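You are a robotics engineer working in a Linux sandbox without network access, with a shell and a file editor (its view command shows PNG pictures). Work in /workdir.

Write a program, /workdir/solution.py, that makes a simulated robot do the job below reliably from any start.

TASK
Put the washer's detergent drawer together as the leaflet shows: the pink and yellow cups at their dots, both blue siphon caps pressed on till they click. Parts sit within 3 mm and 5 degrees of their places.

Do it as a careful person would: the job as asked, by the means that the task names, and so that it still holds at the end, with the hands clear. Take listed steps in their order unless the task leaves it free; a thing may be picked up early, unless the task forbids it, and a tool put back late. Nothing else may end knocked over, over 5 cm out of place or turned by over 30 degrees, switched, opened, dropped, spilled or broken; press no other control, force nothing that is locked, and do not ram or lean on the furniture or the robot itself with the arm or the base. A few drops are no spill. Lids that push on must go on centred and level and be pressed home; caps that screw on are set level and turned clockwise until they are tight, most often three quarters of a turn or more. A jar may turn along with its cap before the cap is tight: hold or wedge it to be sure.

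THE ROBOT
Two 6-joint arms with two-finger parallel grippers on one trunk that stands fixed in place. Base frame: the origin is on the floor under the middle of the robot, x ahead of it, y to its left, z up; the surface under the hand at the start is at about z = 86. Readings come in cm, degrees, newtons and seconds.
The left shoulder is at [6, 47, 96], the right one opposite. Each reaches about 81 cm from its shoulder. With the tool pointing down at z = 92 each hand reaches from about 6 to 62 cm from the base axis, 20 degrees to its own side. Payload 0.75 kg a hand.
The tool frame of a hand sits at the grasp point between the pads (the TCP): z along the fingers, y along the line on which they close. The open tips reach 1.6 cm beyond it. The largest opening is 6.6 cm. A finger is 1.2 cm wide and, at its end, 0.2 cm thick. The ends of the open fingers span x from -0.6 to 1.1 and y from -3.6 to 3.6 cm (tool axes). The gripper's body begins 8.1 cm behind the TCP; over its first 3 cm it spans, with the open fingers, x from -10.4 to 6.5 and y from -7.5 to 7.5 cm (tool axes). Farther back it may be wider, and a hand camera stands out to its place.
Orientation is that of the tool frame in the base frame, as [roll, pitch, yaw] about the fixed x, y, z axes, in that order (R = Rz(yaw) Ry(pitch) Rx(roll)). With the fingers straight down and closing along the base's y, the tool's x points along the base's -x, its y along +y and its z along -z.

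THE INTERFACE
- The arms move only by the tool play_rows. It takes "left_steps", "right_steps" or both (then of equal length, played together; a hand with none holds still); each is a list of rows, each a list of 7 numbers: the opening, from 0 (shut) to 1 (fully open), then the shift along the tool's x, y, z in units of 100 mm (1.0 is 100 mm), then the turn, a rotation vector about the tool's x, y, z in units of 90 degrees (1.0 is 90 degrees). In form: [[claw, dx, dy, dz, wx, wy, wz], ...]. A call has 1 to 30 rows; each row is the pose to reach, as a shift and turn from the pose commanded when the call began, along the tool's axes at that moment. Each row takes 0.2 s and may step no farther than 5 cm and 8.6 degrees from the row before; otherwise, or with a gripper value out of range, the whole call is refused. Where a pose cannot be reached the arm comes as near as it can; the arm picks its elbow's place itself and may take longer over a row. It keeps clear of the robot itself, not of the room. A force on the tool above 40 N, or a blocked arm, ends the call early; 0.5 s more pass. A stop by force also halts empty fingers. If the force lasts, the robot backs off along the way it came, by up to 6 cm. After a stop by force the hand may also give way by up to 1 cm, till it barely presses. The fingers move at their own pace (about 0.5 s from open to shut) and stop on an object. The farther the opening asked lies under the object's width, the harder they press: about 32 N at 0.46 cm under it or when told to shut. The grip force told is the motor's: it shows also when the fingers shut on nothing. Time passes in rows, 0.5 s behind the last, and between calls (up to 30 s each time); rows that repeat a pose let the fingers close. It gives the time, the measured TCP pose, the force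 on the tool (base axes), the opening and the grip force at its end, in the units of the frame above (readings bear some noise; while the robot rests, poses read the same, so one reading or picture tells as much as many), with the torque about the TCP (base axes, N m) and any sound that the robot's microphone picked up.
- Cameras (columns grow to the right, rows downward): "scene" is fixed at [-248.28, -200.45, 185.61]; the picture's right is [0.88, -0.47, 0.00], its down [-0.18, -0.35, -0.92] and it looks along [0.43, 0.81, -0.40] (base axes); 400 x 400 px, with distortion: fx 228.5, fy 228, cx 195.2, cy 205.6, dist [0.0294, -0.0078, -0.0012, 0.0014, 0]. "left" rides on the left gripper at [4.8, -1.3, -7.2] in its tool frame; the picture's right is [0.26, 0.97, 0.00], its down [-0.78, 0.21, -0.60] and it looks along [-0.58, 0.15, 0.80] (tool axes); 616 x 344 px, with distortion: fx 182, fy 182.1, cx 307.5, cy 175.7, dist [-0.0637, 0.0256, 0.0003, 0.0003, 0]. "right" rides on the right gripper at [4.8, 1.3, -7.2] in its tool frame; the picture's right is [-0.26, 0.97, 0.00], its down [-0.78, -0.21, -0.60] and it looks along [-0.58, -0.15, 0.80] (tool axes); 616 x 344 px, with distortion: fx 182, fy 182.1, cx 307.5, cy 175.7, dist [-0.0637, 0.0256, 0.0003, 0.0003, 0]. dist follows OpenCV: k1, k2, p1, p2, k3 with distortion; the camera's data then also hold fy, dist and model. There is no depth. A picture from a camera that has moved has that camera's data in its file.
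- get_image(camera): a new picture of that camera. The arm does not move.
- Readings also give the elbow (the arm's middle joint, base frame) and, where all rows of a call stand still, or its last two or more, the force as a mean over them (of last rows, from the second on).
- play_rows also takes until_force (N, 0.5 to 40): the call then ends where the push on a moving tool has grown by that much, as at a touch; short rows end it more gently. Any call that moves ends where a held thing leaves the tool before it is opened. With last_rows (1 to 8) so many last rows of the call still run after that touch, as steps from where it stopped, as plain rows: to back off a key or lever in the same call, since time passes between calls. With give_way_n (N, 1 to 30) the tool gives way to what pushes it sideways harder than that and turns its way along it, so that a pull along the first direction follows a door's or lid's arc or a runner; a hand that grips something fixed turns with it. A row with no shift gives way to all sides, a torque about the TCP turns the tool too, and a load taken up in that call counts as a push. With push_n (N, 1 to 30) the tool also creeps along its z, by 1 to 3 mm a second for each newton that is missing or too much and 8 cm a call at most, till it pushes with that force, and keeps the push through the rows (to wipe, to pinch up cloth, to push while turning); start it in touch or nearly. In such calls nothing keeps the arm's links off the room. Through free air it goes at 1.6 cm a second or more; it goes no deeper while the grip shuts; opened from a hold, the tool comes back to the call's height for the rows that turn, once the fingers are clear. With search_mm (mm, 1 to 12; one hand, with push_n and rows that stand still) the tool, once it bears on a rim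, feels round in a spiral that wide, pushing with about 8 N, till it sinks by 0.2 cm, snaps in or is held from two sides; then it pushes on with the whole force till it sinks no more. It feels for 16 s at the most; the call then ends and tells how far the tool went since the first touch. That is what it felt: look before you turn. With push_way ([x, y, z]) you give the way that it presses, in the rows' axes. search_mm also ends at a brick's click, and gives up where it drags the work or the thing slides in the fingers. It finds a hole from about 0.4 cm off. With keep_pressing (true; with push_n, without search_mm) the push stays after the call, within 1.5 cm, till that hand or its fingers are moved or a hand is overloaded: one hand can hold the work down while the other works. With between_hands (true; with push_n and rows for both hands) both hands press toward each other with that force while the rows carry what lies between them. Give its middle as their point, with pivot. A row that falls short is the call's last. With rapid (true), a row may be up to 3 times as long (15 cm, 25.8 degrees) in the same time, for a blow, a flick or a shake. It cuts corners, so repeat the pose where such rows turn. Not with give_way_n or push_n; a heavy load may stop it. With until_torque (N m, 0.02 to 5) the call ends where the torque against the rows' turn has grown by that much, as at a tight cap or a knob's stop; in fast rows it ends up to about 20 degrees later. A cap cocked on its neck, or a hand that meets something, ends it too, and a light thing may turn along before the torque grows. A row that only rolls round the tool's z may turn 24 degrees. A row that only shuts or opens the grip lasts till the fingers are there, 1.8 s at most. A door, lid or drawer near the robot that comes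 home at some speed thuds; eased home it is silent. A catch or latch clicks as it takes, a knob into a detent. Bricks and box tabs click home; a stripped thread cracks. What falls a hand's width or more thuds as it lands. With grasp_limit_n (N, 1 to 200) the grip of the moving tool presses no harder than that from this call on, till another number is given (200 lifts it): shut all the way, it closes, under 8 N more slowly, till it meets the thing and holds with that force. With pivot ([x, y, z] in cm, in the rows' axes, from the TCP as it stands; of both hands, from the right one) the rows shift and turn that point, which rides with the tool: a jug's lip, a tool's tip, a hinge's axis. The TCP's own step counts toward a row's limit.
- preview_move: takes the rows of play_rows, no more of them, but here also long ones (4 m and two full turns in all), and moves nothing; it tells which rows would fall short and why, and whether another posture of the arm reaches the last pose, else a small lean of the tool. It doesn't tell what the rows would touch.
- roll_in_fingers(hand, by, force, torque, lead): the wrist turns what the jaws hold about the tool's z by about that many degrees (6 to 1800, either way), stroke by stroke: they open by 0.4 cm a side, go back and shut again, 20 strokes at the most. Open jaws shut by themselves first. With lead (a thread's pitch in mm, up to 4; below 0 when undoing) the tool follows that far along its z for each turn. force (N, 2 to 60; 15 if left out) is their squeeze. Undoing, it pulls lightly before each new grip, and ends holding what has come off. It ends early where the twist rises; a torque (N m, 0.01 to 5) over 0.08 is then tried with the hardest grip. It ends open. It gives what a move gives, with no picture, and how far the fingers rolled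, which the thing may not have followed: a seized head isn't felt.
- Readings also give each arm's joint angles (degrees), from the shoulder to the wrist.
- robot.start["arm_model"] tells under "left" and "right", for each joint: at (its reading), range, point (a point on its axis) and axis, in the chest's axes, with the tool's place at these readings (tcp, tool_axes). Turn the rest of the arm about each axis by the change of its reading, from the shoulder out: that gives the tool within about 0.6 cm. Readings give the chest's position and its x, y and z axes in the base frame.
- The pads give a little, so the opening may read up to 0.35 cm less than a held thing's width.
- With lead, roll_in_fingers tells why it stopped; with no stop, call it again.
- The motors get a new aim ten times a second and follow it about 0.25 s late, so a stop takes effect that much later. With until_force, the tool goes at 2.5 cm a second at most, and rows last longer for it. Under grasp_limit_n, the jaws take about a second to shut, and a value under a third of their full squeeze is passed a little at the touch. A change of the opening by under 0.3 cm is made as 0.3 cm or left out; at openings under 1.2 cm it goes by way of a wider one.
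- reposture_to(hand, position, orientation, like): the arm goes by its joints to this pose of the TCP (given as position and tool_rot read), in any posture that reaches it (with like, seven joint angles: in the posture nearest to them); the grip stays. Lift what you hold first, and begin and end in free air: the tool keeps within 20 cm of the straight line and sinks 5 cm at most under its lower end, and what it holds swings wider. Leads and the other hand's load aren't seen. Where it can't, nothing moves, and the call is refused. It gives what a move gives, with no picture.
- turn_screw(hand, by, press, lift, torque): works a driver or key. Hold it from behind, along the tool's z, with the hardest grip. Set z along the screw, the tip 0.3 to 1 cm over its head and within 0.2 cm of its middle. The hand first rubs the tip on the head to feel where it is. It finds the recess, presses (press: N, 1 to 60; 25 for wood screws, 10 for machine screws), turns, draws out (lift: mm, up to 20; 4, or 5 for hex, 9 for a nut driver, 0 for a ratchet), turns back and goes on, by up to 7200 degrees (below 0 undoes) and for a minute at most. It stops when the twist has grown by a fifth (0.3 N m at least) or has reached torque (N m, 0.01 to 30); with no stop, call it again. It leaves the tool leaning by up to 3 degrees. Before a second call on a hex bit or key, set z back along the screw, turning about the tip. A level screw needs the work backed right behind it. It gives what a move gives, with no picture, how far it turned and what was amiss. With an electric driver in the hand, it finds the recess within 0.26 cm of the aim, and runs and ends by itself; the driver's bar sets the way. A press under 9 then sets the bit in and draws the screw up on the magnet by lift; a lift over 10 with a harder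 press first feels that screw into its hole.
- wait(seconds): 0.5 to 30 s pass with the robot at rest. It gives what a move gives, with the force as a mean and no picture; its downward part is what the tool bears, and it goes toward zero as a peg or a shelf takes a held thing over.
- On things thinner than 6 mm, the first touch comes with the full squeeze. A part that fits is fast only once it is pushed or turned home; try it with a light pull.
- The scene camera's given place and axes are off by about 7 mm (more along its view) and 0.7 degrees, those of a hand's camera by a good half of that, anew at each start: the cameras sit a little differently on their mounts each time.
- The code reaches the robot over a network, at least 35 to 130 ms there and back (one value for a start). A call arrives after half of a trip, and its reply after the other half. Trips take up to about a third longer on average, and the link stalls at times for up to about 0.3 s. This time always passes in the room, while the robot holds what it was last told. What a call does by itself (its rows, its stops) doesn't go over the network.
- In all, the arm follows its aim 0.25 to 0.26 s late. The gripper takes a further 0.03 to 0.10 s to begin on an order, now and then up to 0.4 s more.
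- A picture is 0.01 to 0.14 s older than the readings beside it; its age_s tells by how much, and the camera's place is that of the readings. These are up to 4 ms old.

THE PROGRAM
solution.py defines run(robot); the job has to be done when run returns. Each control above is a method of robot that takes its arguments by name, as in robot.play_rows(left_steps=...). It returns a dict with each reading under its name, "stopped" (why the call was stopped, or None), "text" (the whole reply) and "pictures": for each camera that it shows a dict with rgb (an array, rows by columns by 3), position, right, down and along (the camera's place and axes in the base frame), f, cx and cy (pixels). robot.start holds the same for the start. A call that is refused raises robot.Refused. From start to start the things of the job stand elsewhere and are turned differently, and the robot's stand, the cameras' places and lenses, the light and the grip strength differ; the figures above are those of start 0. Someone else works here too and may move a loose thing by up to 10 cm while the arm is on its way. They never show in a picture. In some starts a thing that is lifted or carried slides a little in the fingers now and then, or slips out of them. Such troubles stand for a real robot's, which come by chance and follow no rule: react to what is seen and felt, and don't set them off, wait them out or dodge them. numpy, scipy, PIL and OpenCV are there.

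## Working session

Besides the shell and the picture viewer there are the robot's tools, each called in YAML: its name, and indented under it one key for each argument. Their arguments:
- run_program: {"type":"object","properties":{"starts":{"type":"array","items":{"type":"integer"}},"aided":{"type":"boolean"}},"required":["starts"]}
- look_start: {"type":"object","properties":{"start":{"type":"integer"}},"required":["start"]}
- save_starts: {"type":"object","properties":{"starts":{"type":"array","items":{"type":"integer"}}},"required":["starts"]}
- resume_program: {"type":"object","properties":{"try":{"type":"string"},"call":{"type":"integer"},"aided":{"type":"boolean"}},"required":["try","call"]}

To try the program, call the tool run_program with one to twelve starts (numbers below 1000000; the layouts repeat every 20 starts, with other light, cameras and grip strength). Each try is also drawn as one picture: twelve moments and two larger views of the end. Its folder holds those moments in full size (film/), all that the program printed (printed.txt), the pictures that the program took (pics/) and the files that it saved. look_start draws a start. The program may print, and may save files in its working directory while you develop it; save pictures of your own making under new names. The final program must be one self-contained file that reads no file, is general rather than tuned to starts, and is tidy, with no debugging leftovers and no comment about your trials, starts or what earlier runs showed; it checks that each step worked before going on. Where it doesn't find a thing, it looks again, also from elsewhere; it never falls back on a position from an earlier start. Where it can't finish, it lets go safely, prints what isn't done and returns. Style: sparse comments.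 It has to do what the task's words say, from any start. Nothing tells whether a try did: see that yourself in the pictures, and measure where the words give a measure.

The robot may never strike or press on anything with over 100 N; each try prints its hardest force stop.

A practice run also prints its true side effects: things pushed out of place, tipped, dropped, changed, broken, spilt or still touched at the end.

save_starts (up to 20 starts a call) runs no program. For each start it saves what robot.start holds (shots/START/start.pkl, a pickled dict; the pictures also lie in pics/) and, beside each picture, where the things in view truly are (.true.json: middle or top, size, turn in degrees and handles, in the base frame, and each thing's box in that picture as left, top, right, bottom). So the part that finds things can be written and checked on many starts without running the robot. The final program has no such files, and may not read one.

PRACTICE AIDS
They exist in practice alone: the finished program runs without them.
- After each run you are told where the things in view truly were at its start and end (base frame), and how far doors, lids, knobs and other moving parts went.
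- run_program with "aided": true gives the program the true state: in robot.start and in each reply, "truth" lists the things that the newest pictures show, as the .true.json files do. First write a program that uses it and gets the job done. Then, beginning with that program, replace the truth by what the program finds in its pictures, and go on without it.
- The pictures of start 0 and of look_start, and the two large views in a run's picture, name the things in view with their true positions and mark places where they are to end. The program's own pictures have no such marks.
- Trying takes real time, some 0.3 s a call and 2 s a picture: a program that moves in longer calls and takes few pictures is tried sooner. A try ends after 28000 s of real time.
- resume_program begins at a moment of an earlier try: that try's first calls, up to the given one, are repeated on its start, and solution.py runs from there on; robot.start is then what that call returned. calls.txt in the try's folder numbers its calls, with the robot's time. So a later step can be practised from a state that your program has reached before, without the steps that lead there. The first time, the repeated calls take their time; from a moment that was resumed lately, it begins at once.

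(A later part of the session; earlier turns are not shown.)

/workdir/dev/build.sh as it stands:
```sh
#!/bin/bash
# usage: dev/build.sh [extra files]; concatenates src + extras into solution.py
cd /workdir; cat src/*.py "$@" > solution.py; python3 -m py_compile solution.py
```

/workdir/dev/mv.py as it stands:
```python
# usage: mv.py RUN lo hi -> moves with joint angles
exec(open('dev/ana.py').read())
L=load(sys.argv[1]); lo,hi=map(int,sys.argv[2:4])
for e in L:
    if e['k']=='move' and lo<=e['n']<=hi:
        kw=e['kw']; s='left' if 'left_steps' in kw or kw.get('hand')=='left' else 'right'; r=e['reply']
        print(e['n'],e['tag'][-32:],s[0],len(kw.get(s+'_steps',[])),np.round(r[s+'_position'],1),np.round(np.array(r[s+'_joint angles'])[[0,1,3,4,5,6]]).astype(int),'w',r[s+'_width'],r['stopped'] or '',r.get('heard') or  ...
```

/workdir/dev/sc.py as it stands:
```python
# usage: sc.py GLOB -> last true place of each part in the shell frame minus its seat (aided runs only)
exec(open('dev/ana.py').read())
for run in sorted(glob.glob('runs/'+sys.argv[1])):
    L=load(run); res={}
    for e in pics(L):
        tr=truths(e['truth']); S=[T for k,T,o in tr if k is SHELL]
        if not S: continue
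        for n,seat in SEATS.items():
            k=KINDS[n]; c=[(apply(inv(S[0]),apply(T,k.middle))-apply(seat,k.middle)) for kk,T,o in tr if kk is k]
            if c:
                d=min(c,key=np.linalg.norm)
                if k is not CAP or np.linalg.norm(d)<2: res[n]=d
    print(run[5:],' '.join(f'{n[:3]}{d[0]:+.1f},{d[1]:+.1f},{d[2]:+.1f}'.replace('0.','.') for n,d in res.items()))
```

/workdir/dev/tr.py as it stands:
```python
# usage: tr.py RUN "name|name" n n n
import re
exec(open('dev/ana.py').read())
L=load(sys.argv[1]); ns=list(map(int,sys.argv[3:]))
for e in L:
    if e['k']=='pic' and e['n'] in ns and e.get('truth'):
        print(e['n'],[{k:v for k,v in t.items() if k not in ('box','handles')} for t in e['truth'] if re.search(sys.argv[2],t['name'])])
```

```bash
cd /workdir && export OMP_NUM_THREADS=1 && python dev/mv.py 033_start91 328 334 | cut -c1-250; cat src/h_arm.py
```

```text
328 /advance/place/move/take/fingers l 2 [36.3 -6.3 92.6] [ 56  38  64  16  53 -39] w 2.71  
329 ance/place/move/lift/line/follow l 5 [36.3 -6.2 95.1] [ 56  37  60  15  58 -38] w 2.71  
331 fit_in/carry/hover/travel/follow l 12 [ 41.6   2.  102.3] [ 46  30  57  18  72 -47] w 0.0 stopped in row 6 (left hand): the held thing left the tool; the commanded pose is now the measured one thud, thud
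332 >/install/recover/fingers/anchor l 0 [ 41.5   2.2 101.5] [ 46  31  57  18  73 -47] w 0.0  
333 genexpr>/install/recover/fingers l 2 [ 41.6   2.2 101.4] [ 46  31  57  17  73 -46] w 0.99  
334 cate/views/inspect/travel/follow l 21 [ 34.4   0.6 101.7] [  69   30   61  -30   79 -110] w 6.57  


class Arm:
    """One arm: where it truly is, and moves that allow for the sag and friction of its joints."""
    PLAY = np.array([0.12, 0.2, 0.25, 0.5, 0.3, 0.3])
    GIVE = np.array([0.18, 0.18, 0.165, 0.36, 0.36, 0])  # degrees per N m

    def __init__(self, robot, side, belief):
        start = robot.start
        self.robot, self.side, self.belief = robot, side, belief
        self.chain = Chain(start['arm_model'][side], start['chest position'])
        self.offsets = belief.slot(spread(*[1.6] * 6))
        self.play = belief.slot(spread(*self.PLAY))
        self.mount = belief.slot(spread(0.3, 0.3, 0.5, 0.3, 0.3, 0.3))
        self.read(start)
        self.lens = inv(self.reading) @ self.camera_of(start['pictures'][side])
        self.opening, self.lag, self.travelled = min(self.width, 6.6), np.zeros((2, 6)), 0
        self.command, self.grasp, self.clicks, self.wood = None, None, 0, []
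        self.calibrate(View(start['pictures'][side]))

    def calibrate(self, view):
        """Find how the camera sits on its mount from the outline of the fingers."""
        def model():
            return inv(self.eye())
        found = fit(view, Fingers(self.width), *self.belief.expect(model, self.mount))
        if found and found[3] > 0.3:
            self.belief.absorb(model, self.mount, *found[:3])

    @staticmethod
    def camera_of(picture):
        u, _, v = np.linalg.svd(np.array([picture['right'], picture['down'], picture['along']]).T)
        return pose(u @ v, picture['position'])

    def read(self, reply):
        self.reply, self.width = reply, reply[self.side + '_width']
        turn = Rotation.from_euler('xyz', reply[self.side + '_tool_rot'], degrees=True)
        self.reading = pose(turn.as_matrix(), reply[self.side + '_position'])
        self.q = np.array(reply[self.side + '_joint angles'])[Chain.USED]
        self.refine()

    def refine(self):
        exact = self.chain.ik(self.reading)
        if exact is not None and np.abs(exact - self.q).max() < 8:
            self.q = exact

    def bias(self):
        return self.belief.x[self.offsets] + self.belief.x[self.play]

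    def angles(self):
        return self.q + self.bias()

    def pose(self):
        return self.chain.fk(self.angles())

    def slots(self):
        return np.r_[self.offsets, self.play]

    def eye(self):
        return self.lens @ exp6(self.belief.x[self.mount])

    def camera(self):
        return self.pose() @ self.eye()

    def softness(self, q):
        """Sag and friction of each joint in degrees."""
        elbow, wrist, _ = self.chain.joints(q)
        inner, outer = [np.hypot(*(p - self.chain.shoulder)[:2]) for p in (elbow, wrist)]
        return np.array([0, 0.0235 * outer, 0.02 * (outer - inner), 0, 0, 0]), np.array([0.25, 0.0135 * outer, 0.35, 0.16, 0.18, 0.25])

    def anchor(self):
        """Give the arm an absolute order, so that its commanded pose is known again."""
        for rise in (0.3, 1.5, 4):
            T = shift(rise * Z) @ self.reading
            q = self.chain.ik(T)
            try:
                if q is not None:
                    self.read(self.robot.reposture_to(
                        hand=self.side, position=T[:3, 3].tolist(), like=self.reply[self.side + '_joint angles'],
                        orientation=Rotation.from_matrix(T[:3, :3]).as_euler('xyz', degrees=True).tolist()))
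                    self.command = q
                    return
            except self.robot.Refused:
                pass
        self.command = self.q - self.softness(self.q)[0]

    def send(self, commands, **options):
        """Play commanded joint angles, in rows and calls of lawful size; tells whether they ran to the end."""
        steps = [self.command]
        for q in commands:
            d = log6(inv(self.chain.fk(steps[-1])) @ self.chain.fk(q))
            steps += list(np.linspace(steps[-1], q, int(max(np.linalg.norm(d[:3]) / 4, np.linalg.norm(d[3:]) / 6.5)) + 2)[1:])
        for k in range(1, len(steps), 24):
            origin, before, self.command = inv(self.chain.fk(steps[k - 1])), self.q, None
            rows = [[self.opening / 6.6, *(log6(origin @ self.chain.fk(q)) / [10, 10, 10, 90, 90, 90]).tolist()] for q in steps[k:k + 24]]
            try:
                self.read(self.robot.play_rows(**{self.side + '_steps': rows}, **options))
            except self.robot.Refused:
                note('REFUSED')
                return False
            self.clicks += 'snap' in str(self.reply.get('heard'))
            self.travelled += np.abs(self.q - before).sum()
            if self.reply['stopped']:
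                return False
        self.command = steps[-1]
        return True

    def follow(self, path, stride=3.2, hold=0, free=True, **options):
        """Go through the true joint angles in path, by at most stride (cm) a row."""
        if self.command is None:
            self.anchor()
        here, commands = self.q, []
        sag, friction = self.softness(here)
        way = np.clip((self.command - here + sag + self.lag.mean(0)) / np.maximum(friction - (self.lag[1] - self.lag[0]) / 2, 0.05), -1, 1)
        for goal in np.array(path) - self.bias():
            probes = [self.chain.fk(here + (goal - here) * f) for f in np.linspace(0, 1, 7)]
            steps = np.array([log6(inv(a) @ b) for a, b in zip(probes, probes[1:])])
            rows = 6 * max(np.linalg.norm(steps[:, :3], axis=1).max() / stride, np.linalg.norm(steps[:, 3:], axis=1).max() / min(5.5, 4 * stride))
            rows = max(1, int(np.ceil(rows)))
            for k in range(1, rows + 1):
                q = here + (goal - here) * k / rows
                sag, friction = self.softness(q)
                way = np.clip(way + (goal - here) / rows / 0.06, -1, 1)
                commands.append(q - sag + friction * way - (self.lag[0] * (1 - way) + self.lag[1] * (1 + way)) / 2)
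            here = goal
        if not self.send(commands + commands[-1:] * hold, **options):
            return False
        miss = self.q - here
        note('J', self.side, stride, free, np.r_[miss, way, way, self.lag.ravel(), here].round(3).tolist())
        if free:
            side = (way > 0).astype(int), np.arange(6)
            learnt = (0.3 if stride > 1 else 0.6) * np.clip(miss, -0.5, 0.5) * (np.abs(way) == 1)
            self.lag[side] = np.clip(self.lag[side] + learnt, -0.8, 0.8)
        if np.abs(miss).max() > 4:
            self.command = None
        return True

    def line(self, *poses, stride=1.0, hold=1, **options):
        """Move the tool in straight lines through true poses."""
        path, here = [], self.pose()
        for T in poses:
            d = log6(inv(here) @ T)
            n = max(1, int(np.ceil(max(np.linalg.norm(d[:3]) / stride, np.linalg.norm(d[3:]) / 4) * 1.1)))
            path += [self.chain.ik(between(here, T, k / n)) for k in range(1, n + 1)]
            here = T
        if any(q is None for q in path) or np.abs(np.diff([self.angles(), *path], axis=0)).max() > 60:
            raise Trouble('a pose is out of reach')
        return self.follow(path, stride, hold, **options)

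    def bear_down(self):
        """Press straight down, harder and harder, till something clicks: the orders lie beyond the joints by as much as these give."""
        start, clicks = self.command, self.clicks
        levers = np.degrees([(self.chain.fk(self.q + d) - self.chain.fk(self.q))[2, 3] for d in np.eye(6)]) / 100
        for force in (20, 27, 33, 39, 45, 51, 57):
            goal = start - self.GIVE * levers * force
            if not self.send([*np.linspace(self.command, goal, 8)[1:], goal, goal]):
                return
            note('pressed', force, self.reading[:3, 3], np.array(self.reply[self.side + '_wrist_force']), self.clicks - clicks)
            if self.clicks > clicks or np.linalg.norm(self.reply[self.side + '_wrist_force']) > 34.5:
                break
        self.send(np.linspace(self.command, start, 5)[1:])

    def fingers(self, opening, **options):
        if self.command is None:
            self.anchor()
        self.opening = min(opening, 6.6)
        return self.send([self.command] * 2, **options)

    def open(self):
        """Have an empty hand open on its next move."""
        if not self.grasp:
            self.opening = 6.6

    def empty(self):
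        return self.width < self.grasp.width - min(0.6, 0.7 * self.grasp.width) or 'left the tool' in str(self.reply['stopped'])

    def span(self):
        return self.grasp.width if self.grasp else self.opening

    def picture(self):
        picture = self.robot.get_image(camera=self.side)['pictures'][self.side]
        self.reading = self.camera_of(picture) @ inv(self.lens)
        self.refine()
        keep = np.exp(-0.01 - self.travelled / 60)
        self.belief.fade(self.play, keep, (1 - keep ** 2) * spread(*self.PLAY))
        self.travelled = 0
        view = View(picture)
        view.cover([apply(inv(self.eye()), hull) for hull in Fingers(self.width).hulls])
        self.wood += view.bench_colour(self.camera())
        view.balance(np.percentile(self.wood or [WOOD], 70, axis=0).tolist())
        return view


class Trouble(Exception):
    """A step went wrong; the hand may still hold its part."""


class Lost(Trouble):
    """A part is not where it was thought to be."""
```

```bash
cd /workdir && export OMP_NUM_THREADS=1 && grep -v '] J ' runs/033_start92/notes.txt | awk -F'[][]' '$2>=90 && $2<=160' | cut -c1-150 | head -70; python dev/mv.py 033_start92 104 111 | cut -c1-250;  python dev/tr.py 033_start92 "cap|shell" 102 105 107 110 111 112 113 114 115 | cut -c1-600
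```

```text
[90] look ['passed', 'go'] shell 0.67 [-0.04 -0.02  0.02  0.01  0.19  0.3 ] yellow 0.54 [ 0.    0.04  0.01  0.32 -0.08 -0.08]
[90] GO yellow [0 0 0] miss [0.03 0.03 0.03] [-0.08 -0.11  0.11] F 3.90
[92] MARK next yellow
[93] look ['sits', 'expect'] shell 0.62 [ 0.3   0.12 -0.03  0.18 -0.3  -0.1 ]
[93] ANCHOR 228.02 36.53 -1.20
[94] look ['advance', 'sits'] yellow 0.66 [ 0.09  0.12 -0.04  1.44 -0.25  0.12]
[94] SITS yellow 0.66 [ 0.06  0.08  0.07  1.35 -0.17  0.1 ] 0.64
[94] MARK next cap 1
[96] look ['orient', 'expect'] cap 1 0.79 [ 0.01 -0.3   0.23  0.23  0.16  0.49]
[96] END cap 1 -1 52.49 0.97
[96] PLAN cap 1 cap 1 4.76 left -55 1.90 [32.32  7.48]
[98] look ['take', 'expect'] cap 1 0.70 [-0.05  0.14 -0.16  0.27  0.14 -0.04]
[100] look ['take', 'expect'] cap 1 0.80 [ 0.05  0.05 -0.14 -0.05  0.08 -0.08]
[102] look ['move', 'take'] cap 1 0.75 [ 0.04  0.07 -0.14  0.12  0.03  0.01]
[102] grip miss [ 0.22 -0.15 -0.    0.19  0.36 -0.05]
[104] look ['move', 'take'] cap 1 0.81 [-0.    0.05 -0.11  0.05  0.07 -0.1 ]
[104] grip miss [ 0.1  -0.05  0.02 -0.06  0.03 -0.05]
[105] width 1.83 1.90 12.50
[107] look ['place', 'move'] cap 1 0.85 [-0.06  0.02  0.04  0.1   0.04 -0.03]
[108] REPLY stopped in row 7 (left hand): the held thing left the tool; the commanded pose is now the measured one ['heard: thud']
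[108] TROUBLE the cap 1 slipped out
[109] REPLY None ['heard: thud, thud, thud']
[111] MARK next cap 1
[113] OPTIONS cap 1 [0.33 8.24] [0 0]
[113] LOCATE cap 1 0 0.00
[115] OPTIONS cap 1 [0.13 4.96] [0 0]
[115] LOCATE cap 1 1 0.00
[117] OPTIONS cap 1 [  0.   -24.58] [0 0]
[117] LOCATE cap 1 2 0.00
[119] OPTIONS cap 1 [0.09 3.25] [0 0]
[119] LOCATE cap 1 3 0.00
[121] OPTIONS cap 1 [ 0.42 13.66] [0 0]
[121] LOCATE cap 1 4 0.00
[123] OPTIONS cap 1 [0.25 4.6 ] [0 0]
[123] LOCATE cap 1 5 0.00
[126] OPTIONS cap 1 [ 0.54 15.37] [0 0]
[126] LOCATE cap 1 6 0.00
[128] OPTIONS cap 1 [ 0.06 -3.09] [0 0]
[128] LOCATE cap 1 7 0.00
[130] OPTIONS cap 1 [ 0.53 14.89] [0 0]
[130] LOCATE cap 1 8 0.00
[130] TROUBLE the cap 1 cannot be found
[130] MARK next cap 1
[133] OPTIONS cap 1 [ 0.07 -3.15] [0 0]
[133] LOCATE cap 1 0 0.00
[136] OPTIONS cap 1 [0.23 1.79] [0 0]
[136] LOCATE cap 1 1 0.00
[139] OPTIONS cap 1 [  0.   -24.74] [0 0]
[139] LOCATE cap 1 2 0.00
[141] OPTIONS cap 1 [0.07 2.84] [0 0]
[141] LOCATE cap 1 3 0.00
[143] OPTIONS cap 1 [ 0.36 11.51] [0 0]
[143] LOCATE cap 1 4 0.00
[145] OPTIONS cap 1 [0.28 9.83] [0 0]
[145] LOCATE cap 1 5 0.00
[148] OPTIONS cap 1 [ 0.48 15.92] [0 0]
[148] LOCATE cap 1 6 0.00
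[150] OPTIONS cap 1 [ 0.1  -6.96] [0 0]
[150] LOCATE cap 1 7 0.00
[152] OPTIONS cap 1 [ 0.56 13.6 ] [0 0]
[152] LOCATE cap 1 8 0.56
[152] TROUBLE no way to handle the cap 1
[152] MARK next cap 1
[152] TROUBLE no way to handle the cap 1
[152] MARK next cap 1
[152] TROUBLE no way to handle the cap 1
[152] MARK next cap 1
[152] TROUBLE no way to handle the cap 1
[152] MARK next cap 1
[152] TROUBLE no way to handle the cap 1
105 /advance/place/move/take/fingers l 2 [33.8  7.8 88.5] [ 55  14 116  -2  14   2] w 1.83  
106 ance/place/move/lift/line/follow l 5 [33.7  7.9 91.3] [ 55  11 114  -1  19   1] w 1.83  
108 t_down/carry/hover/travel/follow l 24 [32.9  7.  97. ] [ 58   9 100  -6  43 -10] w 0.0 stopped in row 7 (left hand): the held thing left the tool; the commanded pose is now the measured one thud
109 >/install/recover/fingers/anchor l 0 [32.8  7.2 96.8] [ 58   9 100  -6  44 -10] w 0.0  thud, thud, thud
110 genexpr>/install/recover/fingers l 2 [32.7  7.2 96.7] [ 58  10 100  -6  44 -10] w 0.99  
111 install/recover/lift/line/follow l 4 [32.7  7.2 99.2] [ 58   8  97  -5  49 -11] w 0.99  
102 [{'name': 'detergent drawer shell', 'centre': [49.7, 13.5, 88.6], 'size': [22.9, 12.0, 5.2], 'yaw': -90.0, 'tilt': 0, 'foot_top_z': [86.0, 91.2]}, {'name': 'siphon cap', 'centre': [34.6, 6.8, 86.9], 'size': [1.9, 1.9, 3.7], 'yaw': 127.0, 'tilt': 90, 'foot_top_z': [86.0, 87.9]}, {'name': 'siphon cap', 'centre': [36.8, -3.0, 86.9], 'size': [1.9, 1.9, 3.7], 'yaw': 6.0, 'tilt': 90, 'foot_top_z': [86.0, 87.9]}]
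107 [{'name': 'detergent drawer shell', 'centre': [49.7, 13.5, 88.6], 'size': [22.9, 12.0, 5.2], 'yaw': -90.0, 'tilt': 0, 'foot_top_z': [86.0, 91.2]}, {'name': 'siphon cap', 'centre': [34.5, 6.9, 89.7], 'size': [1.9, 1.9, 3.7], 'yaw': 27.0, 'tilt': 90, 'foot_top_z': [88.8, 90.7]}, {'name': 'siphon cap', 'centre': [36.8, -3.0, 86.9], 'size': [1.9, 1.9, 3.7], 'yaw': 6.0, 'tilt': 90, 'foot_top_z': [86.0, 87.9]}]
113 [{'name': 'detergent drawer shell', 'centre': [49.7, 13.5, 88.6], 'size': [22.9, 12.0, 5.2], 'yaw': -90.0, 'tilt': 0, 'foot_top_z': [86.0, 91.2]}, {'name': 'siphon cap', 'centre': [15.8, 13.6, 5.5], 'size': [1.9, 1.9, 3.7], 'yaw': -144.0, 'tilt': 90, 'foot_top_z': [4.4, 6.6]}, {'name': 'siphon cap', 'centre': [36.8, -3.0, 86.9], 'size': [1.9, 1.9, 3.7], 'yaw': 6.0, 'tilt': 90, 'foot_top_z': [86.0, 87.9]}]
115 [{'name': 'detergent drawer shell', 'centre': [49.7, 13.5, 88.6], 'size': [22.9, 12.0, 5.2], 'yaw': -90.0, 'tilt': 0, 'foot_top_z': [86.0, 91.2]}, {'name': 'siphon cap', 'centre': [15.8, 13.6, 5.5], 'size': [1.9, 1.9, 3.7], 'yaw': -144.0, 'tilt': 90, 'foot_top_z': [4.4, 6.6]}, {'name': 'siphon cap', 'centre': [36.8, -3.0, 86.9], 'size': [1.9, 1.9, 3.7], 'yaw': 6.0, 'tilt': 90, 'foot_top_z': [86.0, 87.9]}]
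```

```bash
cd /workdir && export OMP_NUM_THREADS=1 && cat dev/s1.py | head -30; grep -l "slipped out" runs/0{19,20,25,27,29,33}*/notes.txt | wc -l; ls -d runs/0{19,20,25,27,29,33}* | wc -l; grep "slipped out" runs/0{19,20,25,27,29,33}*/notes.txt | cut -c1-100
```

```text
import re
exec(open('dev/ana.py').read())
for f in sorted(glob.glob('runs/*/notes.txt')):
    if f[5:8] in('021','022','023','024') or f[5:8]<sys.argv[1]: continue
    T=[l for l in open(f) if 'slipped out' in l]
    if not T: continue
    L=load(f[:-10]); M={e['n']:e for e in L if e['k']=='move'}
    for l in T:
        n=int(re.match(r'\[(\d+)',l)[1]); k=max(m for m in M if m<=n); e=M[k]; side=[s for s in('left','right') if s+'_steps' in e['kw']]
        g=max(m for m in M if m<=n and 'grasp_limit_n' in M[m]['kw'])
        s=[s for s in('left','right') if s+'_steps' in M[g]['kw']][0]; p=np.array(e['reply'][s+'_position']); p0=np.array(M[g]['reply'][s+'_position'])
        print(f[5:-10],n,l.split('TROUBLE the ')[1].split()[0],'/'.join(e['tag'].split('/')[-4:-1]),'dt %.1f'%(e['reply']['time_s']-M[g]['reply']['time_s']),(p-p0).round(1),str(e['reply']['stopped'])[11:17],M[g]['reply'][s+'_grip_force'],e['reply'].get('heard'))
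17
60
runs/019_start36/notes.txt:[61] TROUBLE the yellow slipped out
runs/019_start38/notes.txt:[31] TROUBLE the pink slipped out
runs/020_start43/notes.txt:[343] TROUBLE the panel slipped out
runs/020_start46/notes.txt:[256] TROUBLE the cover slipped out
runs/020_start52/notes.txt:[102] TROUBLE the cap 1 slipped out
runs/025_start57/notes.txt:[160] TROUBLE the cap 2 slipped out
runs/025_start58/notes.txt:[32] TROUBLE the pink slipped out
runs/025_start58/notes.txt:[46] TROUBLE the pink slipped out
runs/027_start61/notes.txt:[58] TROUBLE the yellow slipped out
runs/027_start65/notes.txt:[70] TROUBLE the yellow slipped out
runs/027_start66/notes.txt:[203] TROUBLE the cap 2 slipped out
runs/027_start70/notes.txt:[332] TROUBLE the strainer slipped out
runs/029_start79/notes.txt:[195] TROUBLE the cover slipped out
runs/029_start80/notes.txt:[30] TROUBLE the pink slipped out
runs/029_start80/notes.txt:[170] TROUBLE the cap 2 slipped out
runs/029_start80/notes.txt:[261] TROUBLE the cover slipped out
runs/033_start90/notes.txt:[86] TROUBLE the cap 1 slipped out
runs/033_start91/notes.txt:[331] TROUBLE the strainer slipped out
runs/033_start92/notes.txt:[32] TROUBLE the pink slipped out
runs/033_start92/notes.txt:[108] TROUBLE the cap 1 slipped out
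runs/033_start92/notes.txt:[200] TROUBLE the cap 1 slipped out
runs/033_start94/notes.txt:[34] TROUBLE the pink slipped out
runs/033_start94/notes.txt:[297] TROUBLE the cover slipped out
```

```bash
cd /workdir && cat src/i_plan.py src/l_crew.py
```

```text
@lru_cache(None)
def hand_points(opening):
    """Points on the fingers and the gripper's body in the tool frame, and the room each needs."""
    fingers = [[x, side * (opening / 2 + y), 1.6 - t] for t in (0, 0.5, 1, 1.5, 2, 2.7, 3.4, 4.2, 5, 6, 7, 8, 9) for side in (-1, 1)
               for x in (-0.07 - 0.35 * t, 0.39, 0.84 + 0.21 * t + 0.8 * (t > 5.5)) for y in (0, min(0.26 + 0.41 * t, 2.8))]
    body = [[x, y, z] for x0, x1, half, z0, z1 in ((-2.6, 2.4, 7.6, -10.1, -7.6), (-10.8, -3, 3, -13.7, -9.7), (3, 6.6, 2, -9.2, -7.1))
            for x in np.linspace(x0, x1, int((x1 - x0) / 1.5) + 2) for y in np.linspace(-half, half, int(half / 0.75) + 2) for z in (z0, z1)]
    return np.array(fingers + body), np.r_[[0.05] * len(fingers), [0.6] * len(body)]


class Field:
    """The bench as far as it is free of clutter: from its front edge out to the line x = back, and round the points P of the parts."""

    def __init__(self, front, back, P):
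        self.front, self.sides, self.ys = front, (P[:, 1].min(), P[:, 1].max() + 5), np.arange(-60, 70, 2)
        self.backs = np.array([P[np.abs(P[:, 1] - y) < 4, 0].max(initial=back) for y in self.ys])

    def beyond(self, P):
        return P[:, 0] - np.interp(P[:, 1], self.ys, self.backs)


class Scene:
    """Obstacles: (kind, pose) pairs, the bench, and the clutter beyond the field."""

    def __init__(self, items, field):
        self.items, self.field = items, field
        self.solids = [(inv(T), apply(T, kind.middle), kind.radius, kind.bulk) for kind, T in items]

    def plus(self, *items):
        return Scene(self.items + list(items), self.field)

    def gaps(self, P, cap=3.0):
        x, z = self.field.beyond(P), P[:, 2] - BENCH
        gap = np.minimum(cap, np.minimum(np.maximum(11 - x, z - 20), np.maximum(2 - x, z - 4.5)))
        for to_local, middle, radius, boxes in self.solids:
            near = np.linalg.norm(P - middle, axis=1) < radius + cap
            if near.any():
                gap[near] = np.minimum(gap[near], gap_to(apply(to_local, P[near]), boxes))
        return gap

    def room(self, chain, q, opening, load=None):
        """Clearance of the fingers and their load, and of the rest of the arm, beyond what they need."""
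        elbow, wrist, T = chain.joints(q)
        points, need = hand_points(round(opening, 1))
        if load is not None:
            points, need = np.vstack([points, load]), np.r_[need, np.zeros(len(load))]
        P = apply(T, points)
        gap = np.minimum(self.gaps(P), P[:, 2] - BENCH - 0.1) - need
        links = np.vstack([wrist + np.linspace(0, 8, 4)[:, None] * T[:3, 2], np.linspace(wrist, elbow, 14)])
        return gap[need < 0.5].min(), min(gap[need > 0.5].min(), self.gaps(links, 7.0).min() - 4.0)


def raised(chain, T, rise):
    """Joint angles for a pose lifted by rise, drawn in toward the shoulder as far as that takes."""
    inward = unit((chain.shoulder - T[:3, 3]) * [1, 1, 0])
    for back in np.arange(0, 30, 1.5):
        q = chain.ik(shift(rise * Z + back * inward) @ T)
        if q is not None and q[2] - chain.crook > 16 and q[4] < chain.limits[4, 1] - 2:
            return q
    return None


def route(arm, goal, scene, load):
    """The shortest of some paths in joint angles that keeps clear of the scene."""
    chain, start = arm.chain, arm.angles()
    ends = [chain.fk(q) for q in (start, goal)]
    near = [min(scene.room(chain, q, arm.span(), load)) - 0.25 for q in (start, goal)]

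    def samples(path):
        return np.vstack([np.linspace(a, b, int(np.abs((b - a) / [2, 2, 2, 4, 4, 8]).max()) + 2) for a, b in zip([start, *path], path)])

    def shortfall(path):
        worst = 0
        for q in samples(path):
            at = chain.fk(q)[:3, 3]
            need = min(2.0, *[gap + 0.2 * np.linalg.norm(at - T[:3, 3]) for gap, T in zip(near, ends)])
            worst = max(worst, need - min(scene.room(chain, q, arm.span(), load)))
            if worst > best[0]:
                break
        return worst

    def roundabout():
        for _ in range(400):
            vias = [raised(chain, shift(RNG.normal(0, RNG.choice([2, 6, 12]), 3) * [1, 1, 0]) @ T, RNG.uniform(0, 16)) for T in ends]
            if best[0] > 0.6 and all(q is not None for q in vias):
                yield [*vias, goal]

    paths, low = [[goal]], min(T[2, 3] for T in ends)
    for height in low + np.array([2.5, 5, 8, 12, 17, 23, 29]):
        a, b = [raised(chain, T, max(0, height - T[2, 3])) for T in ends]
        if a is not None and b is not None:
            between_ends = (a + b) / 2
            paths += [[a, goal], [b, goal], [a, b, goal]] + [[a, between_ends + [0, -lean, lean, 0, 0, 0], b, goal] for lean in (10, 25)]
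    paths.sort(key=lambda path: np.abs(np.diff([start, *path], axis=0) / [2, 2, 2, 4, 4, 8]).max(1).sum())
    best = 3, None
    for path in chain_of(paths, roundabout()):
        worst = shortfall(path)
        if worst < best[0] - 0.05:
            best = worst, path
        if worst <= 0:
            break
    if best[0] > 1.5:
        raise Trouble('no free way for the arm')
    return best[1]


def aimed(yaw, tilt, point):
    return pose(rot(Z, yaw) @ rot(Y, 180 - tilt), point)


def vantages(arm, point, distance, scene, way, load):
    """Postures, easiest first, from which the camera sees a point clear of the fingers; if given, looking along way."""
    ray = unit([-0.22, 0, 1])
    T = np.array([aimed(yaw, tilt, point) for yaw in range(0, 360, 15) for tilt in range(-30, 46, 15)]) @ shift(-arm.lens[:3, 3] - distance * ray)
    wanted, leeway = (unit([0.3, 0, -1]), 25) if way is None else (unit(way), 12)
    q = arm.chain.solve(T)
    cost = arm.chain.strain(q) + (np.degrees(np.arccos(np.clip(T[:, :3, :3] @ ray @ wanted, -1, 1))) / leeway) ** 2
    return ((cost[k], q[k]) for k in np.argsort(cost) if cost[k] < np.inf and min(scene.room(arm.chain, q[k], 6.6, load)) > 2)


@lru_cache(64)
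def variants(kind, options, rolls):
    """For each grasp in every turn and roll: the level tool pose, the rolled one, and what the roll costs."""
    level = np.array([[turn @ g.tool for turn in kind.turns for _ in rolls] for g in options])
    tools = np.array([[turn @ (g.rolled(roll) if roll else g.tool) for turn in kind.turns for roll in rolls] for g in options])
    return level, tools, np.tile(np.abs(rolls) / 4, len(kind.turns)) + [[g.fee] for g in options]


class Holds:
    """The ways in which arms can hold a part at a pose and lift it by rise; cost is by arm, grasp and variant."""

    def __init__(self, arms, kind, T, rise, picking, scene=None, options=None):
        self.grasps = options or kind.grasps
        level, tools, extra = variants(kind, tuple(self.grasps), kind.rolls if picking else (0,))
        self.arms, self.tools, self.slack = arms, T @ tools, NARROW if picking else RELEASE
        self.scene = scene.plus((kind, T)) if scene and picking else scene
        self.low, self.high = [np.array([arm.chain.solve(shift(h * Z) @ self.tools) for arm in arms]) for h in (0, rise)]
        slope, lean = np.abs((T @ level)[..., 2, 1]), np.degrees(np.arccos(np.clip(-self.tools[..., 2, 2], -1, 1)))
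        self.cost = np.array([arm.chain.strain(a) + arm.chain.strain(b) for arm, a, b in zip(arms, self.low, self.high)]) / 2
        fits = (slope < (0.8 if picking and kind.leans else 0.25)) & (lean < np.where(self.tools[..., 2, 0] > 0, 50, 61))
        self.cost += np.where(fits, (lean / 35) ** 2 + np.minimum(60 * slope ** 2, 6) + extra, np.inf)
        self.bound, self.checked = self.cost.min(2), {}

    def check(self, a, g):
        """Raise the bound for an arm and grasp to the cost of its best variant that keeps clear; gives that tool pose."""
        if (a, g) not in self.checked:
            best, chain, opening = (np.inf, None), self.arms[a].chain, self.grasps[g].width + self.slack
            for v in np.argsort(self.cost[a, g]):
                if self.cost[a, g, v] >= best[0]:
                    break
                fingers, body = self.scene.room(chain, self.low[a, g, v], opening)
                cost = self.cost[a, g, v] + 2 * max(0, 1.2 - body) + 2 * max(0, 0.3 - fingers)
                if min(fingers, body) > 0 and cost < best[0] and min(self.scene.room(chain, self.high[a, g, v], opening)) > 0:
                    best = cost, self.tools[g, v]
            self.bound[a, g], self.checked[a, g] = best
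        return self.checked[a, g]


class Held:
    """The one hold of a part that is in a hand already."""

    def __init__(self, arms, kind):
        self.arms, self.grasps, self.scene, self.checked = arms, kind.grasps, None, {}
        self.bound = np.array([[0 if arm.grasp is grasp else np.inf for grasp in self.grasps] for arm in arms])


Way = namedtuple('Way', 'cost arm grasp tools', defaults=[None] * 3)


def best_way(*ends, extra=0):
    """The cheapest arm and grasp that serve all the given holds; those without a scene are not checked for room."""
    while True:
        total = sum(end.bound for end in ends) + extra
        a, g = np.unravel_index(total.argmin(), total.shape)
        if total[a, g] == np.inf:
            return Way(np.inf)
        unchecked = [end for end in ends if end.scene and (a, g) not in end.checked]
        if not unchecked:
            return Way(total[a, g], ends[0].arms[a], ends[0].grasps[g], [end.checked.get((a, g)) for end in ends])
        unchecked[0].check(a, g)


class Crew(World):
    """Moves the arms about the bench and takes the pictures that find the things."""
    LOOKOUTS = ((1, 0, 8, 26, -12, 31), (1, -5, 22, 22, -30, 32), (1, 10, 15, 35, -8, 27),
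                (0, 0, 8, 26, 16, 31), (0, 0, 15, 36, 14, 26), (0, -10, 5, 28, 6, 22))

    def __init__(self, robot):
        super().__init__(robot)
        self.field, self.busy = Field(20, 60, np.array([[40, -20], [40, 35]])), None

    def scene(self, *but):
        return Scene([(t.kind, t.pose()) for t in self.known(*but) if not isinstance(t.carrier, Arm)], self.field)

    def held(self, arm):
        return next((t for t in self.known() if t.carrier is arm), None)

    def load(self, arm):
        thing = self.held(arm)
        return thing and apply(thing.local(), thing.kind.skin)

    def check_grip(self, arm):
        if arm.grasp and arm.empty():
            raise Lost(f'the {self.held(arm).name} slipped out')

    @staticmethod
    def home(arm):
        inward = -25 * np.sign(arm.chain.shoulder[1])
        return arm.chain.ik(aimed(inward, 0, [*(arm.chain.shoulder + 22 * rot(Z, inward)[:, 0])[:2], BENCH + 32]))

    def travel(self, arm, goal):
        """Take an arm to joint angles, the other one out of the way first."""
        if self.busy not in (None, arm):
            self.park()
        self.busy = arm
        for _ in range(3):
            arrived = arm.follow(route(arm, goal, self.scene(), self.load(arm)), hold=1)
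            self.check_grip(arm)
            if arrived:
                return
        raise Trouble('the arm is blocked')

    def park(self):
        if self.busy:
            self.travel(self.busy, self.home(self.busy))
        self.busy = None

    def rise(self):
        """Lift both hands above everything on the bench, with nothing known of it yet."""
        for arm in self.arms:
            T = arm.pose()
            outward = unit((T[:3, 3] - arm.chain.shoulder) * [1, 1, 0])
            leaning = pose(rot(np.cross(outward, Z), 20) @ T[:3, :3], T[:3, 3])
            arm.follow([raised(arm.chain, leaning, BENCH + 31 - T[2, 3])])
        for arm in self.arms:
            arm.follow([self.home(arm)])

    def overview(self, side, yaw, tilt, x, y, height, wanted=None):
        arm = self.arms[side]
        arm.open()
        q = raised(arm.chain, aimed(yaw, tilt, [x, y, BENCH + height]), 0)
        if q is not None and min(self.scene().room(arm.chain, q, 6.6, self.load(arm))) > 1.5:
            self.travel(arm, q)
            self.view = self.scan(arm, wanted)

    def survey(self):
        self.rise()
        for place in self.LOOKOUTS:
            self.overview(*place)
        P = np.vstack([apply(t.pose(), t.kind.skin) for t in self.known() if t.kind is not LEAFLET])
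        back = (apply(self.shell.pose(), SHELL.skin) if self.shell.found() else P)[:, 0].max()
        self.field = Field(self.front_edge(P[:, 0].min()), back, P)
        note('FIELD', self.field.front, back, self.field.backs.max(), P[:, 0].min())
        if self.things['leaflet'].score < SURE:
            self.overview(1, -15, 25, 20, -35, 35, [self.things['leaflet']])

    def front_edge(self, nearest):
        """Where the bench ends: at a step in brightness a little in front of the nearest thing."""
        G = np.mgrid[nearest - 5:nearest + 2:0.25, -20:40:2, BENCH:BENCH + 1][..., 0].transpose(1, 2, 0)
        uv = self.view.project(apply(inv(self.busy.camera()), G))
        light, shown = np.log(self.view.pick(self.view.smooth.mean(2), uv) + 5), self.view.open_at(uv)
        rise = np.percentile((light[4:] - light[:-4]) * (shown[4:] & shown[:-4]), 65, axis=1)
        return G[np.flatnonzero(rise > 0.7 * rise.max()).max() + 1, 0, 0] if rise.max() > 0.15 else nearest

    def look(self, arm, *things):
        """One picture to update some things; gives how well each agreed."""
        self.view = arm.picture()
        return [self.track(arm, self.view, t, None if t.fixed else np.array(t.jolt())) for t in things]

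    def expect(self, arm, thing):
        """Look at a thing that ought to be in view; gives how well it agreed, or None if too little of it shows."""
        score, = self.look(arm, thing)
        if thing is self.shell and self.dots and self.anchor(arm, self.view):
            score = self.track(arm, self.view, thing)
        if score is not None and score < FAIR:
            thing.forget()
            raise Lost(f'the {thing.name} is not where it was')
        return score

    def inspect(self, point, distance, way=None):
        """Point a camera at a spot; gives its arm, or None if none gets there."""
        scene = self.scene()
        options = [(cost + (arm is not self.busy) + 4 * bool(arm.grasp), arm, q) for arm in self.arms
                   for cost, q in islice(vantages(arm, point, distance, scene, way, self.load(arm)), 1)]
        if options:
            _, arm, q = min(options, key=first)
            arm.open()
            self.travel(arm, q)
            return arm

    def locate(self, thing):
        """Find a thing: from round its last place, then from all over the bench. Tells whether it did."""
        wanted = [self.things['block']] * (thing.kind is STRAINER) + [thing]

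        def views():
            for distance, way in ((22, None), (18, [0.3, 0.5, -1]), (18, [0.3, -0.5, -1])) * (thing.last is not None):
                arm = self.inspect(apply(thing.last, thing.kind.middle), distance, way)
                yield arm and self.scan(arm, wanted)
            yield from (self.overview(*place, wanted) for place in self.LOOKOUTS[::-1])

        for count, _ in enumerate(views()):
            note('LOCATE', thing.name, count, float(thing.score))
            if thing.score > (SURE if count < 2 else GOOD):
                return True
        return False
```

```bash
cd /workdir && export OMP_NUM_THREADS=1 && timeout 550 python dev/s1.py 025 | cut -c1-170; cat src/m_plan.py
```

```text
025_start57 160 cap carry/hover/travel dt 3.6 [ 6.1 -2.2  8.2] row 5  11.2 None
025_start58 32 pink carry/hover/travel dt 6.1 [ 6.8 -5.1  8.6] row 11 12.6 thud
025_start58 46 pink carry/hover/travel dt 4.2 [ 1.  -0.5 10.4] row 5  12.1 None
027_start61 58 yellow carry/hover/travel dt 4.1 [16.5 -6.9  7. ] row 9  12.6 None
027_start65 70 yellow move/lift/line dt 1.4 [ 0.1 -0.1  3.1] row 5  12.1 None
027_start66 203 cap carry/hover/travel dt 4.2 [5.5 1.8 9.7] row 6  13.2 None
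027_start70 332 strainer go/steer/line dt 11.1 [-5.6 14.   6.7] row 5  15.7 None
028_start73 36 pink move/fit_in/carry dt 13.5 [ 5.2 -6.1 10.8]  12.9 None
028_start73 109 yellow move/fit_in/carry dt 14.3 [ 9.3 -3.9 10.7]  13.7 None
028_start73 342 gate move/fit_in/carry dt 21.5 [11.3 22.   9.7]  15.8 None
028_start73 421 strainer move/fit_in/carry dt 13.6 [13.4 19.1 10.4]  17.5 None
028_start74 41 pink move/fit_in/carry dt 16.1 [12.9 -6.9 10.4]  12.0 None
028_start74 180 yellow move/fit_in/carry dt 15.4 [12.6 -3.4 11.1]  11.9 None
028_start74 241 gate move/fit_in/carry dt 21.4 [ 4.5 17.   9. ]  16.1 None
028_start74 392 strainer move/fit_in/carry dt 14.6 [ 9.9 11.1 10. ]  17.7 None
028_start75 75 yellow move/fit_in/carry dt 16.5 [15.4 -5.8 10.7]  12.3 None
028_start75 161 gate move/fit_in/carry dt 16.0 [ 8.3 22.1 10.3]  14.7 None
028_start75 260 strainer move/fit_in/carry dt 18.9 [ 1.8 14.9  9.6]  15.7 None
028_start76 37 pink move/fit_in/carry dt 15.2 [ 8.1 -3.9 11.2]  12.0 None
028_start76 118 yellow move/fit_in/carry dt 15.0 [10.6 -7.  11.2]  12.7 None
028_start76 223 gate move/fit_in/carry dt 15.4 [ 7.9 30.9 10.1]  16.6 None
028_start76 316 strainer move/fit_in/carry dt 13.4 [ 7.6 15.4 10.3]  16.0 None
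029_start79 195 cover carry/hover/travel dt 4.8 [-8.5  5.6 14.7] row 6  18.0 None
029_start80 30 pink move/lift/line dt 1.8 [0.1 0.1 3.1] row 5  12.4 None
029_start80 170 cap carry/hover/travel dt 6.5 [-2.   6.5  5.5] row 20 12.7 None
029_start80 261 cover carry/hover/travel dt 3.9 [-1.3 -1.8 13.5] row 4  19.6 None
033_start90 86 cap carry/hover/travel dt 3.6 [-0.1 -0.4  7.4] row 3  12.3 None
033_start91 331 strainer carry/hover/travel dt 4.0 [5.3 8.3 9.7] row 6  15.6 thud, thud
033_start92 32 pink carry/hover/travel dt 3.6 [ 4.  -3.3  9.3] row 4  12.1 None
033_start92 108 cap carry/hover/travel dt 3.9 [-0.9 -0.7  8.5] row 7  12.5 thud
033_start92 200 cap carry/hover/travel dt 3.7 [-0.5  1.   3.6] row 6  12.2 None
033_start94 34 pink carry/hover/travel dt 3.7 [ 1.5 -0.2  6.5] row 4  14.5 None
033_start94 297 cover carry/hover/travel dt 3.6 [-0.4  2.4 10.3] row 4  19.4 None


def blindness(kind):
    """By grasp, what it costs that the camera sees the part only from above, or no longer sees its seat."""
    tilt = np.array([grasp.tilt for grasp in kind.grasps])
    return np.where(np.abs(tilt) > 45, np.inf, np.maximum(0, -tilt / 13) ** 2 * ENTRIES[kind].rails + np.maximum(0, (tilt - 28) / 10) ** 2)


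class Planner:
    """Chooses the next pick and place: a part to its seat, or else a move that makes that easier."""
    EASY, HARD, DETOUR = 6.5, 20, 10

    def __init__(self, arms, loose, riding, seats, field, penalty, held=None):
        """loose holds poses on the bench by name; those riding in the shell and the open seats are in the shell's frame."""
        self.arms, self.loose, self.riding, self.seats, self.field = arms, loose, riding, seats, field
        self.penalty, self.held, self.memo = penalty, held, {}

    def at(self, name, state):
        return state[name] if name in state else state['shell'] @ self.riding[name]

    def scene(self, state, *but):
        poses = {n: self.at(n, state) for n in (*state, *self.riding) if n in state or 'shell' not in but}
        return Scene([(KINDS[n], T) for n, T in poses.items() if n not in but and T is not self.loose.get(self.held)], self.field)

    def holds(self, name, T, rise, picking, state, but=()):
        """Holds of a thing at T; checked for room among state, if that is given."""
        if name == self.held and T is self.loose[name]:
            return Held(self.arms, KINDS[name])
        key = name, T.tobytes(), picking, but
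        if state is self.loose and key in self.memo:
            return self.memo[key]
        scene = state and self.scene(state, name, *but)
        if state and name == 'shell':
            scene = scene.plus(*[(KINDS[n], T @ seat) for n, seat in self.riding.items()])
        found = Holds(self.arms, KINDS[name], T, rise, picking, scene)
        if self.held and name == 'shell':
            found.bound[[bool(arm.grasp) for arm in self.arms]] = np.inf
        if state is self.loose:
            self.memo[key] = found
        return found

    def seating(self, name, state, check, mover=None):
        """The way from a part's place to its seat. Unless check is set, room is only checked where mover does not matter."""
        T, seat = self.at(name, state), state['shell'] @ self.seats[name]
        if check:
            ends = self.holds(name, T, 3, True, state), self.holds(name, seat, 6, False, state)
        else:
            ends = (self.holds(name, T, 3, True, None if mover == name or name not in state else self.loose, (mover,)),
                    self.holds(name, seat, 6, False, None if mover == 'shell' else self.loose, (mover,)))
        return best_way(*ends, extra=self.penalty[name] + blindness(KINDS[name]))

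    def handling(self, name):
        """What it costs, in a state, to pick a part up so that it can be stood somewhere."""
        standing = [self.holds(name, T, 3, False, None).bound for T in self.spots(name, KINDS[name].drops, 40)]
        extra = self.penalty[name] + (np.min(standing, 0) if standing else blindness(KINDS[name]))
        return lambda state, check: best_way(self.holds(name, self.at(name, state), 3, True, state if check else None), extra=extra).cost

    def later(self, name, state):
        others = [n for n in self.seats if n != name and n in state and tipped(state[n]) < 30]
        return sum(min(self.DETOUR, self.seating(n, state, False, 'shell').cost) for n in others)

    def spots(self, name, rests, count, near=()):
        """Free poses on the bench, anywhere or near given ones; for the shell, those to which it can slide."""
        kind, here, scene = KINDS[name], self.at(name, self.loose), self.scene(self.loose, name)
        x0, x1, (y0, y1) = self.field.front, self.field.backs.max(), self.field.sides
        sliding = kind is SHELL
        close = min(1.0, scene.gaps(apply(here, kind.skin)).min() - 0.1) if sliding else 0
        for _ in range(25 * count * bool(rests)):
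            T = shift([RNG.uniform(x0, x1), RNG.uniform(y0, y1), 0]) @ spin(RNG.uniform(0, 360)) @ rests[RNG.integers(len(rests))]
            if near:
                T = near[RNG.integers(len(near))]
                T = shift(T[:3, 3] + RNG.normal(0, 2, 3) * [1, 1, 0]) @ spin(RNG.normal(0, 12)) @ pose(T[:3, :3])
            P = apply(T, kind.skin)
            if P[:, 0].min() < x0 + (3.5 if kind is CAP else -1.2 if kind in (SHELL, COVER) else 1.5) or self.field.beyond(P).max() > 0.5:
                continue
            if sliding and angle(T[:3, 0], here[:3, 0]) > 140:
                continue
            if scene.gaps(P).min() > (1.5 if sliding else 2.5) and (not sliding or all(
                    scene.gaps(apply(between(here, T, f), kind.skin)).min() > close for f in np.linspace(0.05, 0.95, 14))):
                yield T
                count -= 1
                if not count:
                    return

    def gliding(self, T):
        """By arm and grasp: infinity unless the joints can follow the shell's slide to T without a jump."""
        tools = sweep(self.loose['shell'], T)[:, None] @ np.array([grasp.tool for grasp in SHELL.grasps])
        paths = [(arm.chain, arm.chain.solve(tools)) for arm in self.arms]
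        return np.array([np.where((np.abs(np.diff(q, axis=0)) < 50).all((0, 2)), chain.strain(q).max(0) / 4, np.inf) for chain, q in paths])

    def glides(self, T, way):
        scene, chain = self.scene(self.loose, 'shell'), way.arm.chain
        return all(min(scene.room(chain, q, 1)) > 0.3 for q in chain.solve(sweep(self.loose['shell'], T) @ way.grasp.tool)[1:])

    def detour(self, mover, rests, after, fee):
        """The best spot for mover, by the cost of taking it there and of what comes after: (total, mover, way, spot)."""
        here, kind = self.at(mover, self.loose), KINDS[mover]
        pick = self.holds(mover, here, 3, True, self.loose)

        def total(T, check):
            extra = self.penalty[mover] * (mover != self.held) + (self.gliding(T) if kind is SHELL else 0)
            way = best_way(pick, self.holds(mover, T, 3, False, self.loose if check else None), extra=extra)
            if way.cost == np.inf or check and kind is SHELL and not self.glides(T, way):
                return np.inf,
            far = np.linalg.norm((T - here)[:3, 3]) / 40
            return fee + 0.6 * way.cost + far + after({**self.loose, mover: kind.settled(T)}, check), mover, way, T

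        best = np.inf,
        for attempt in range(4 * (best_way(pick).cost < np.inf)):
            spots = self.spots(mover, rests, 60, best[3:]) if best[0] < np.inf else self.spots(mover, rests, 300)
            for bound, T in sorted(((total(T, False)[0], T) for T in spots), key=first)[:60]:
                if bound < best[0] - 0.3:
                    best = min(best, total(T, True), key=first)
            if attempt and best[0] < np.inf:
                break
        return best

    def aside(self, name):
        kind = KINDS[name]
        return self.best([self.detour(name, rests, lambda state, check: 0, fee) for rests, fee in ((kind.drops, 0), (kind.rests[1:], 9))], name)

    def choose(self, name, blind=False):
        """The thing to move next, the way, and its spot on the bench (None for the seat). A blind cap is only laid down anew."""
        kind, loose, here = KINDS[name], self.loose, self.at(name, self.loose)
        if self.held not in (None, name):
            return self.aside(self.held)
        way = Way(np.inf) if blind else self.seating(name, loose, True)
        options = [(way.cost, name, way, None)]
        if way.cost > self.EASY and not blind:
            options.append(self.detour(name, kind.drops, lambda state, check: self.seating(name, state, check, name).cost, 5))
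            options.append(self.detour('shell', SHELL.drops, lambda state, check: self.seating(name, state, check, 'shell').cost +
                                       self.later(name, state), 3 - self.later(name, loose)))
        if min(options, key=first)[0] > self.HARD:
            handling = self.handling(name)
            now = np.inf if blind or self.held else handling(loose, True)
            near = [n for n in loose if n in ('shell', *self.seats) and n != name and np.linalg.norm((loose[n] - here)[:3, 3]) < 25]
            for other in [name] + near * (not self.held):
                lying = tipped(self.at(other, loose)) > 30
                option = self.detour(other, KINDS[other].rests[1:] if lying else KINDS[other].drops, handling, 3 * (other != name))
                if option[0] < now - 1:
                    options.append((option[0] + self.HARD - 8, *option[1:]))
        if min(options, key=first)[0] == np.inf and self.held and not kind.drops:
            return self.aside(name)
        if min(options, key=first)[0] == np.inf and best_way(self.holds(name, here, 3, True, loose)).cost < np.inf:
            options += [self.detour(mover, KINDS[mover].drops, lambda state, check: RNG.uniform(0, 2) + np.linalg.norm(
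                (self.at(name, state) - state['shell'])[:3, 3]) / 4, 0) for mover in (name, 'shell')]
        return self.best(options, name)

    @staticmethod
    def best(options, name):
        best = min(options, key=first)
        if best[0] == np.inf:
            raise Trouble(f'no way to handle the {name}')
        return best[1:]
```

```bash
cd /workdir && dev/build.sh dev/harness.py dev/x3.py && cat dev/x3.py && cat dev/ok.sh && df -h /workdir | tail -1
```

```text
def run(robot):
    develop(robot, Job, Job.work)
#!/bin/bash
# usage: ok.sh NNN : offsets, snaps and troubles of a batch
cd /workdir; export OMP_NUM_THREADS=1
python dev/sc.py "$1_*" | cut -c5-
for d in runs/$1_*; do echo ${d#runs/} snaps $(grep -c 'snap' $d/notes.txt) shifted $(grep -c SHIFTED $d/notes.txt) $(grep TROUBLE $d/notes.txt | sed 's/TROUBLE the//' | cut -c1-60); done
/dev/vda        252G   15G   68G  18% /
```

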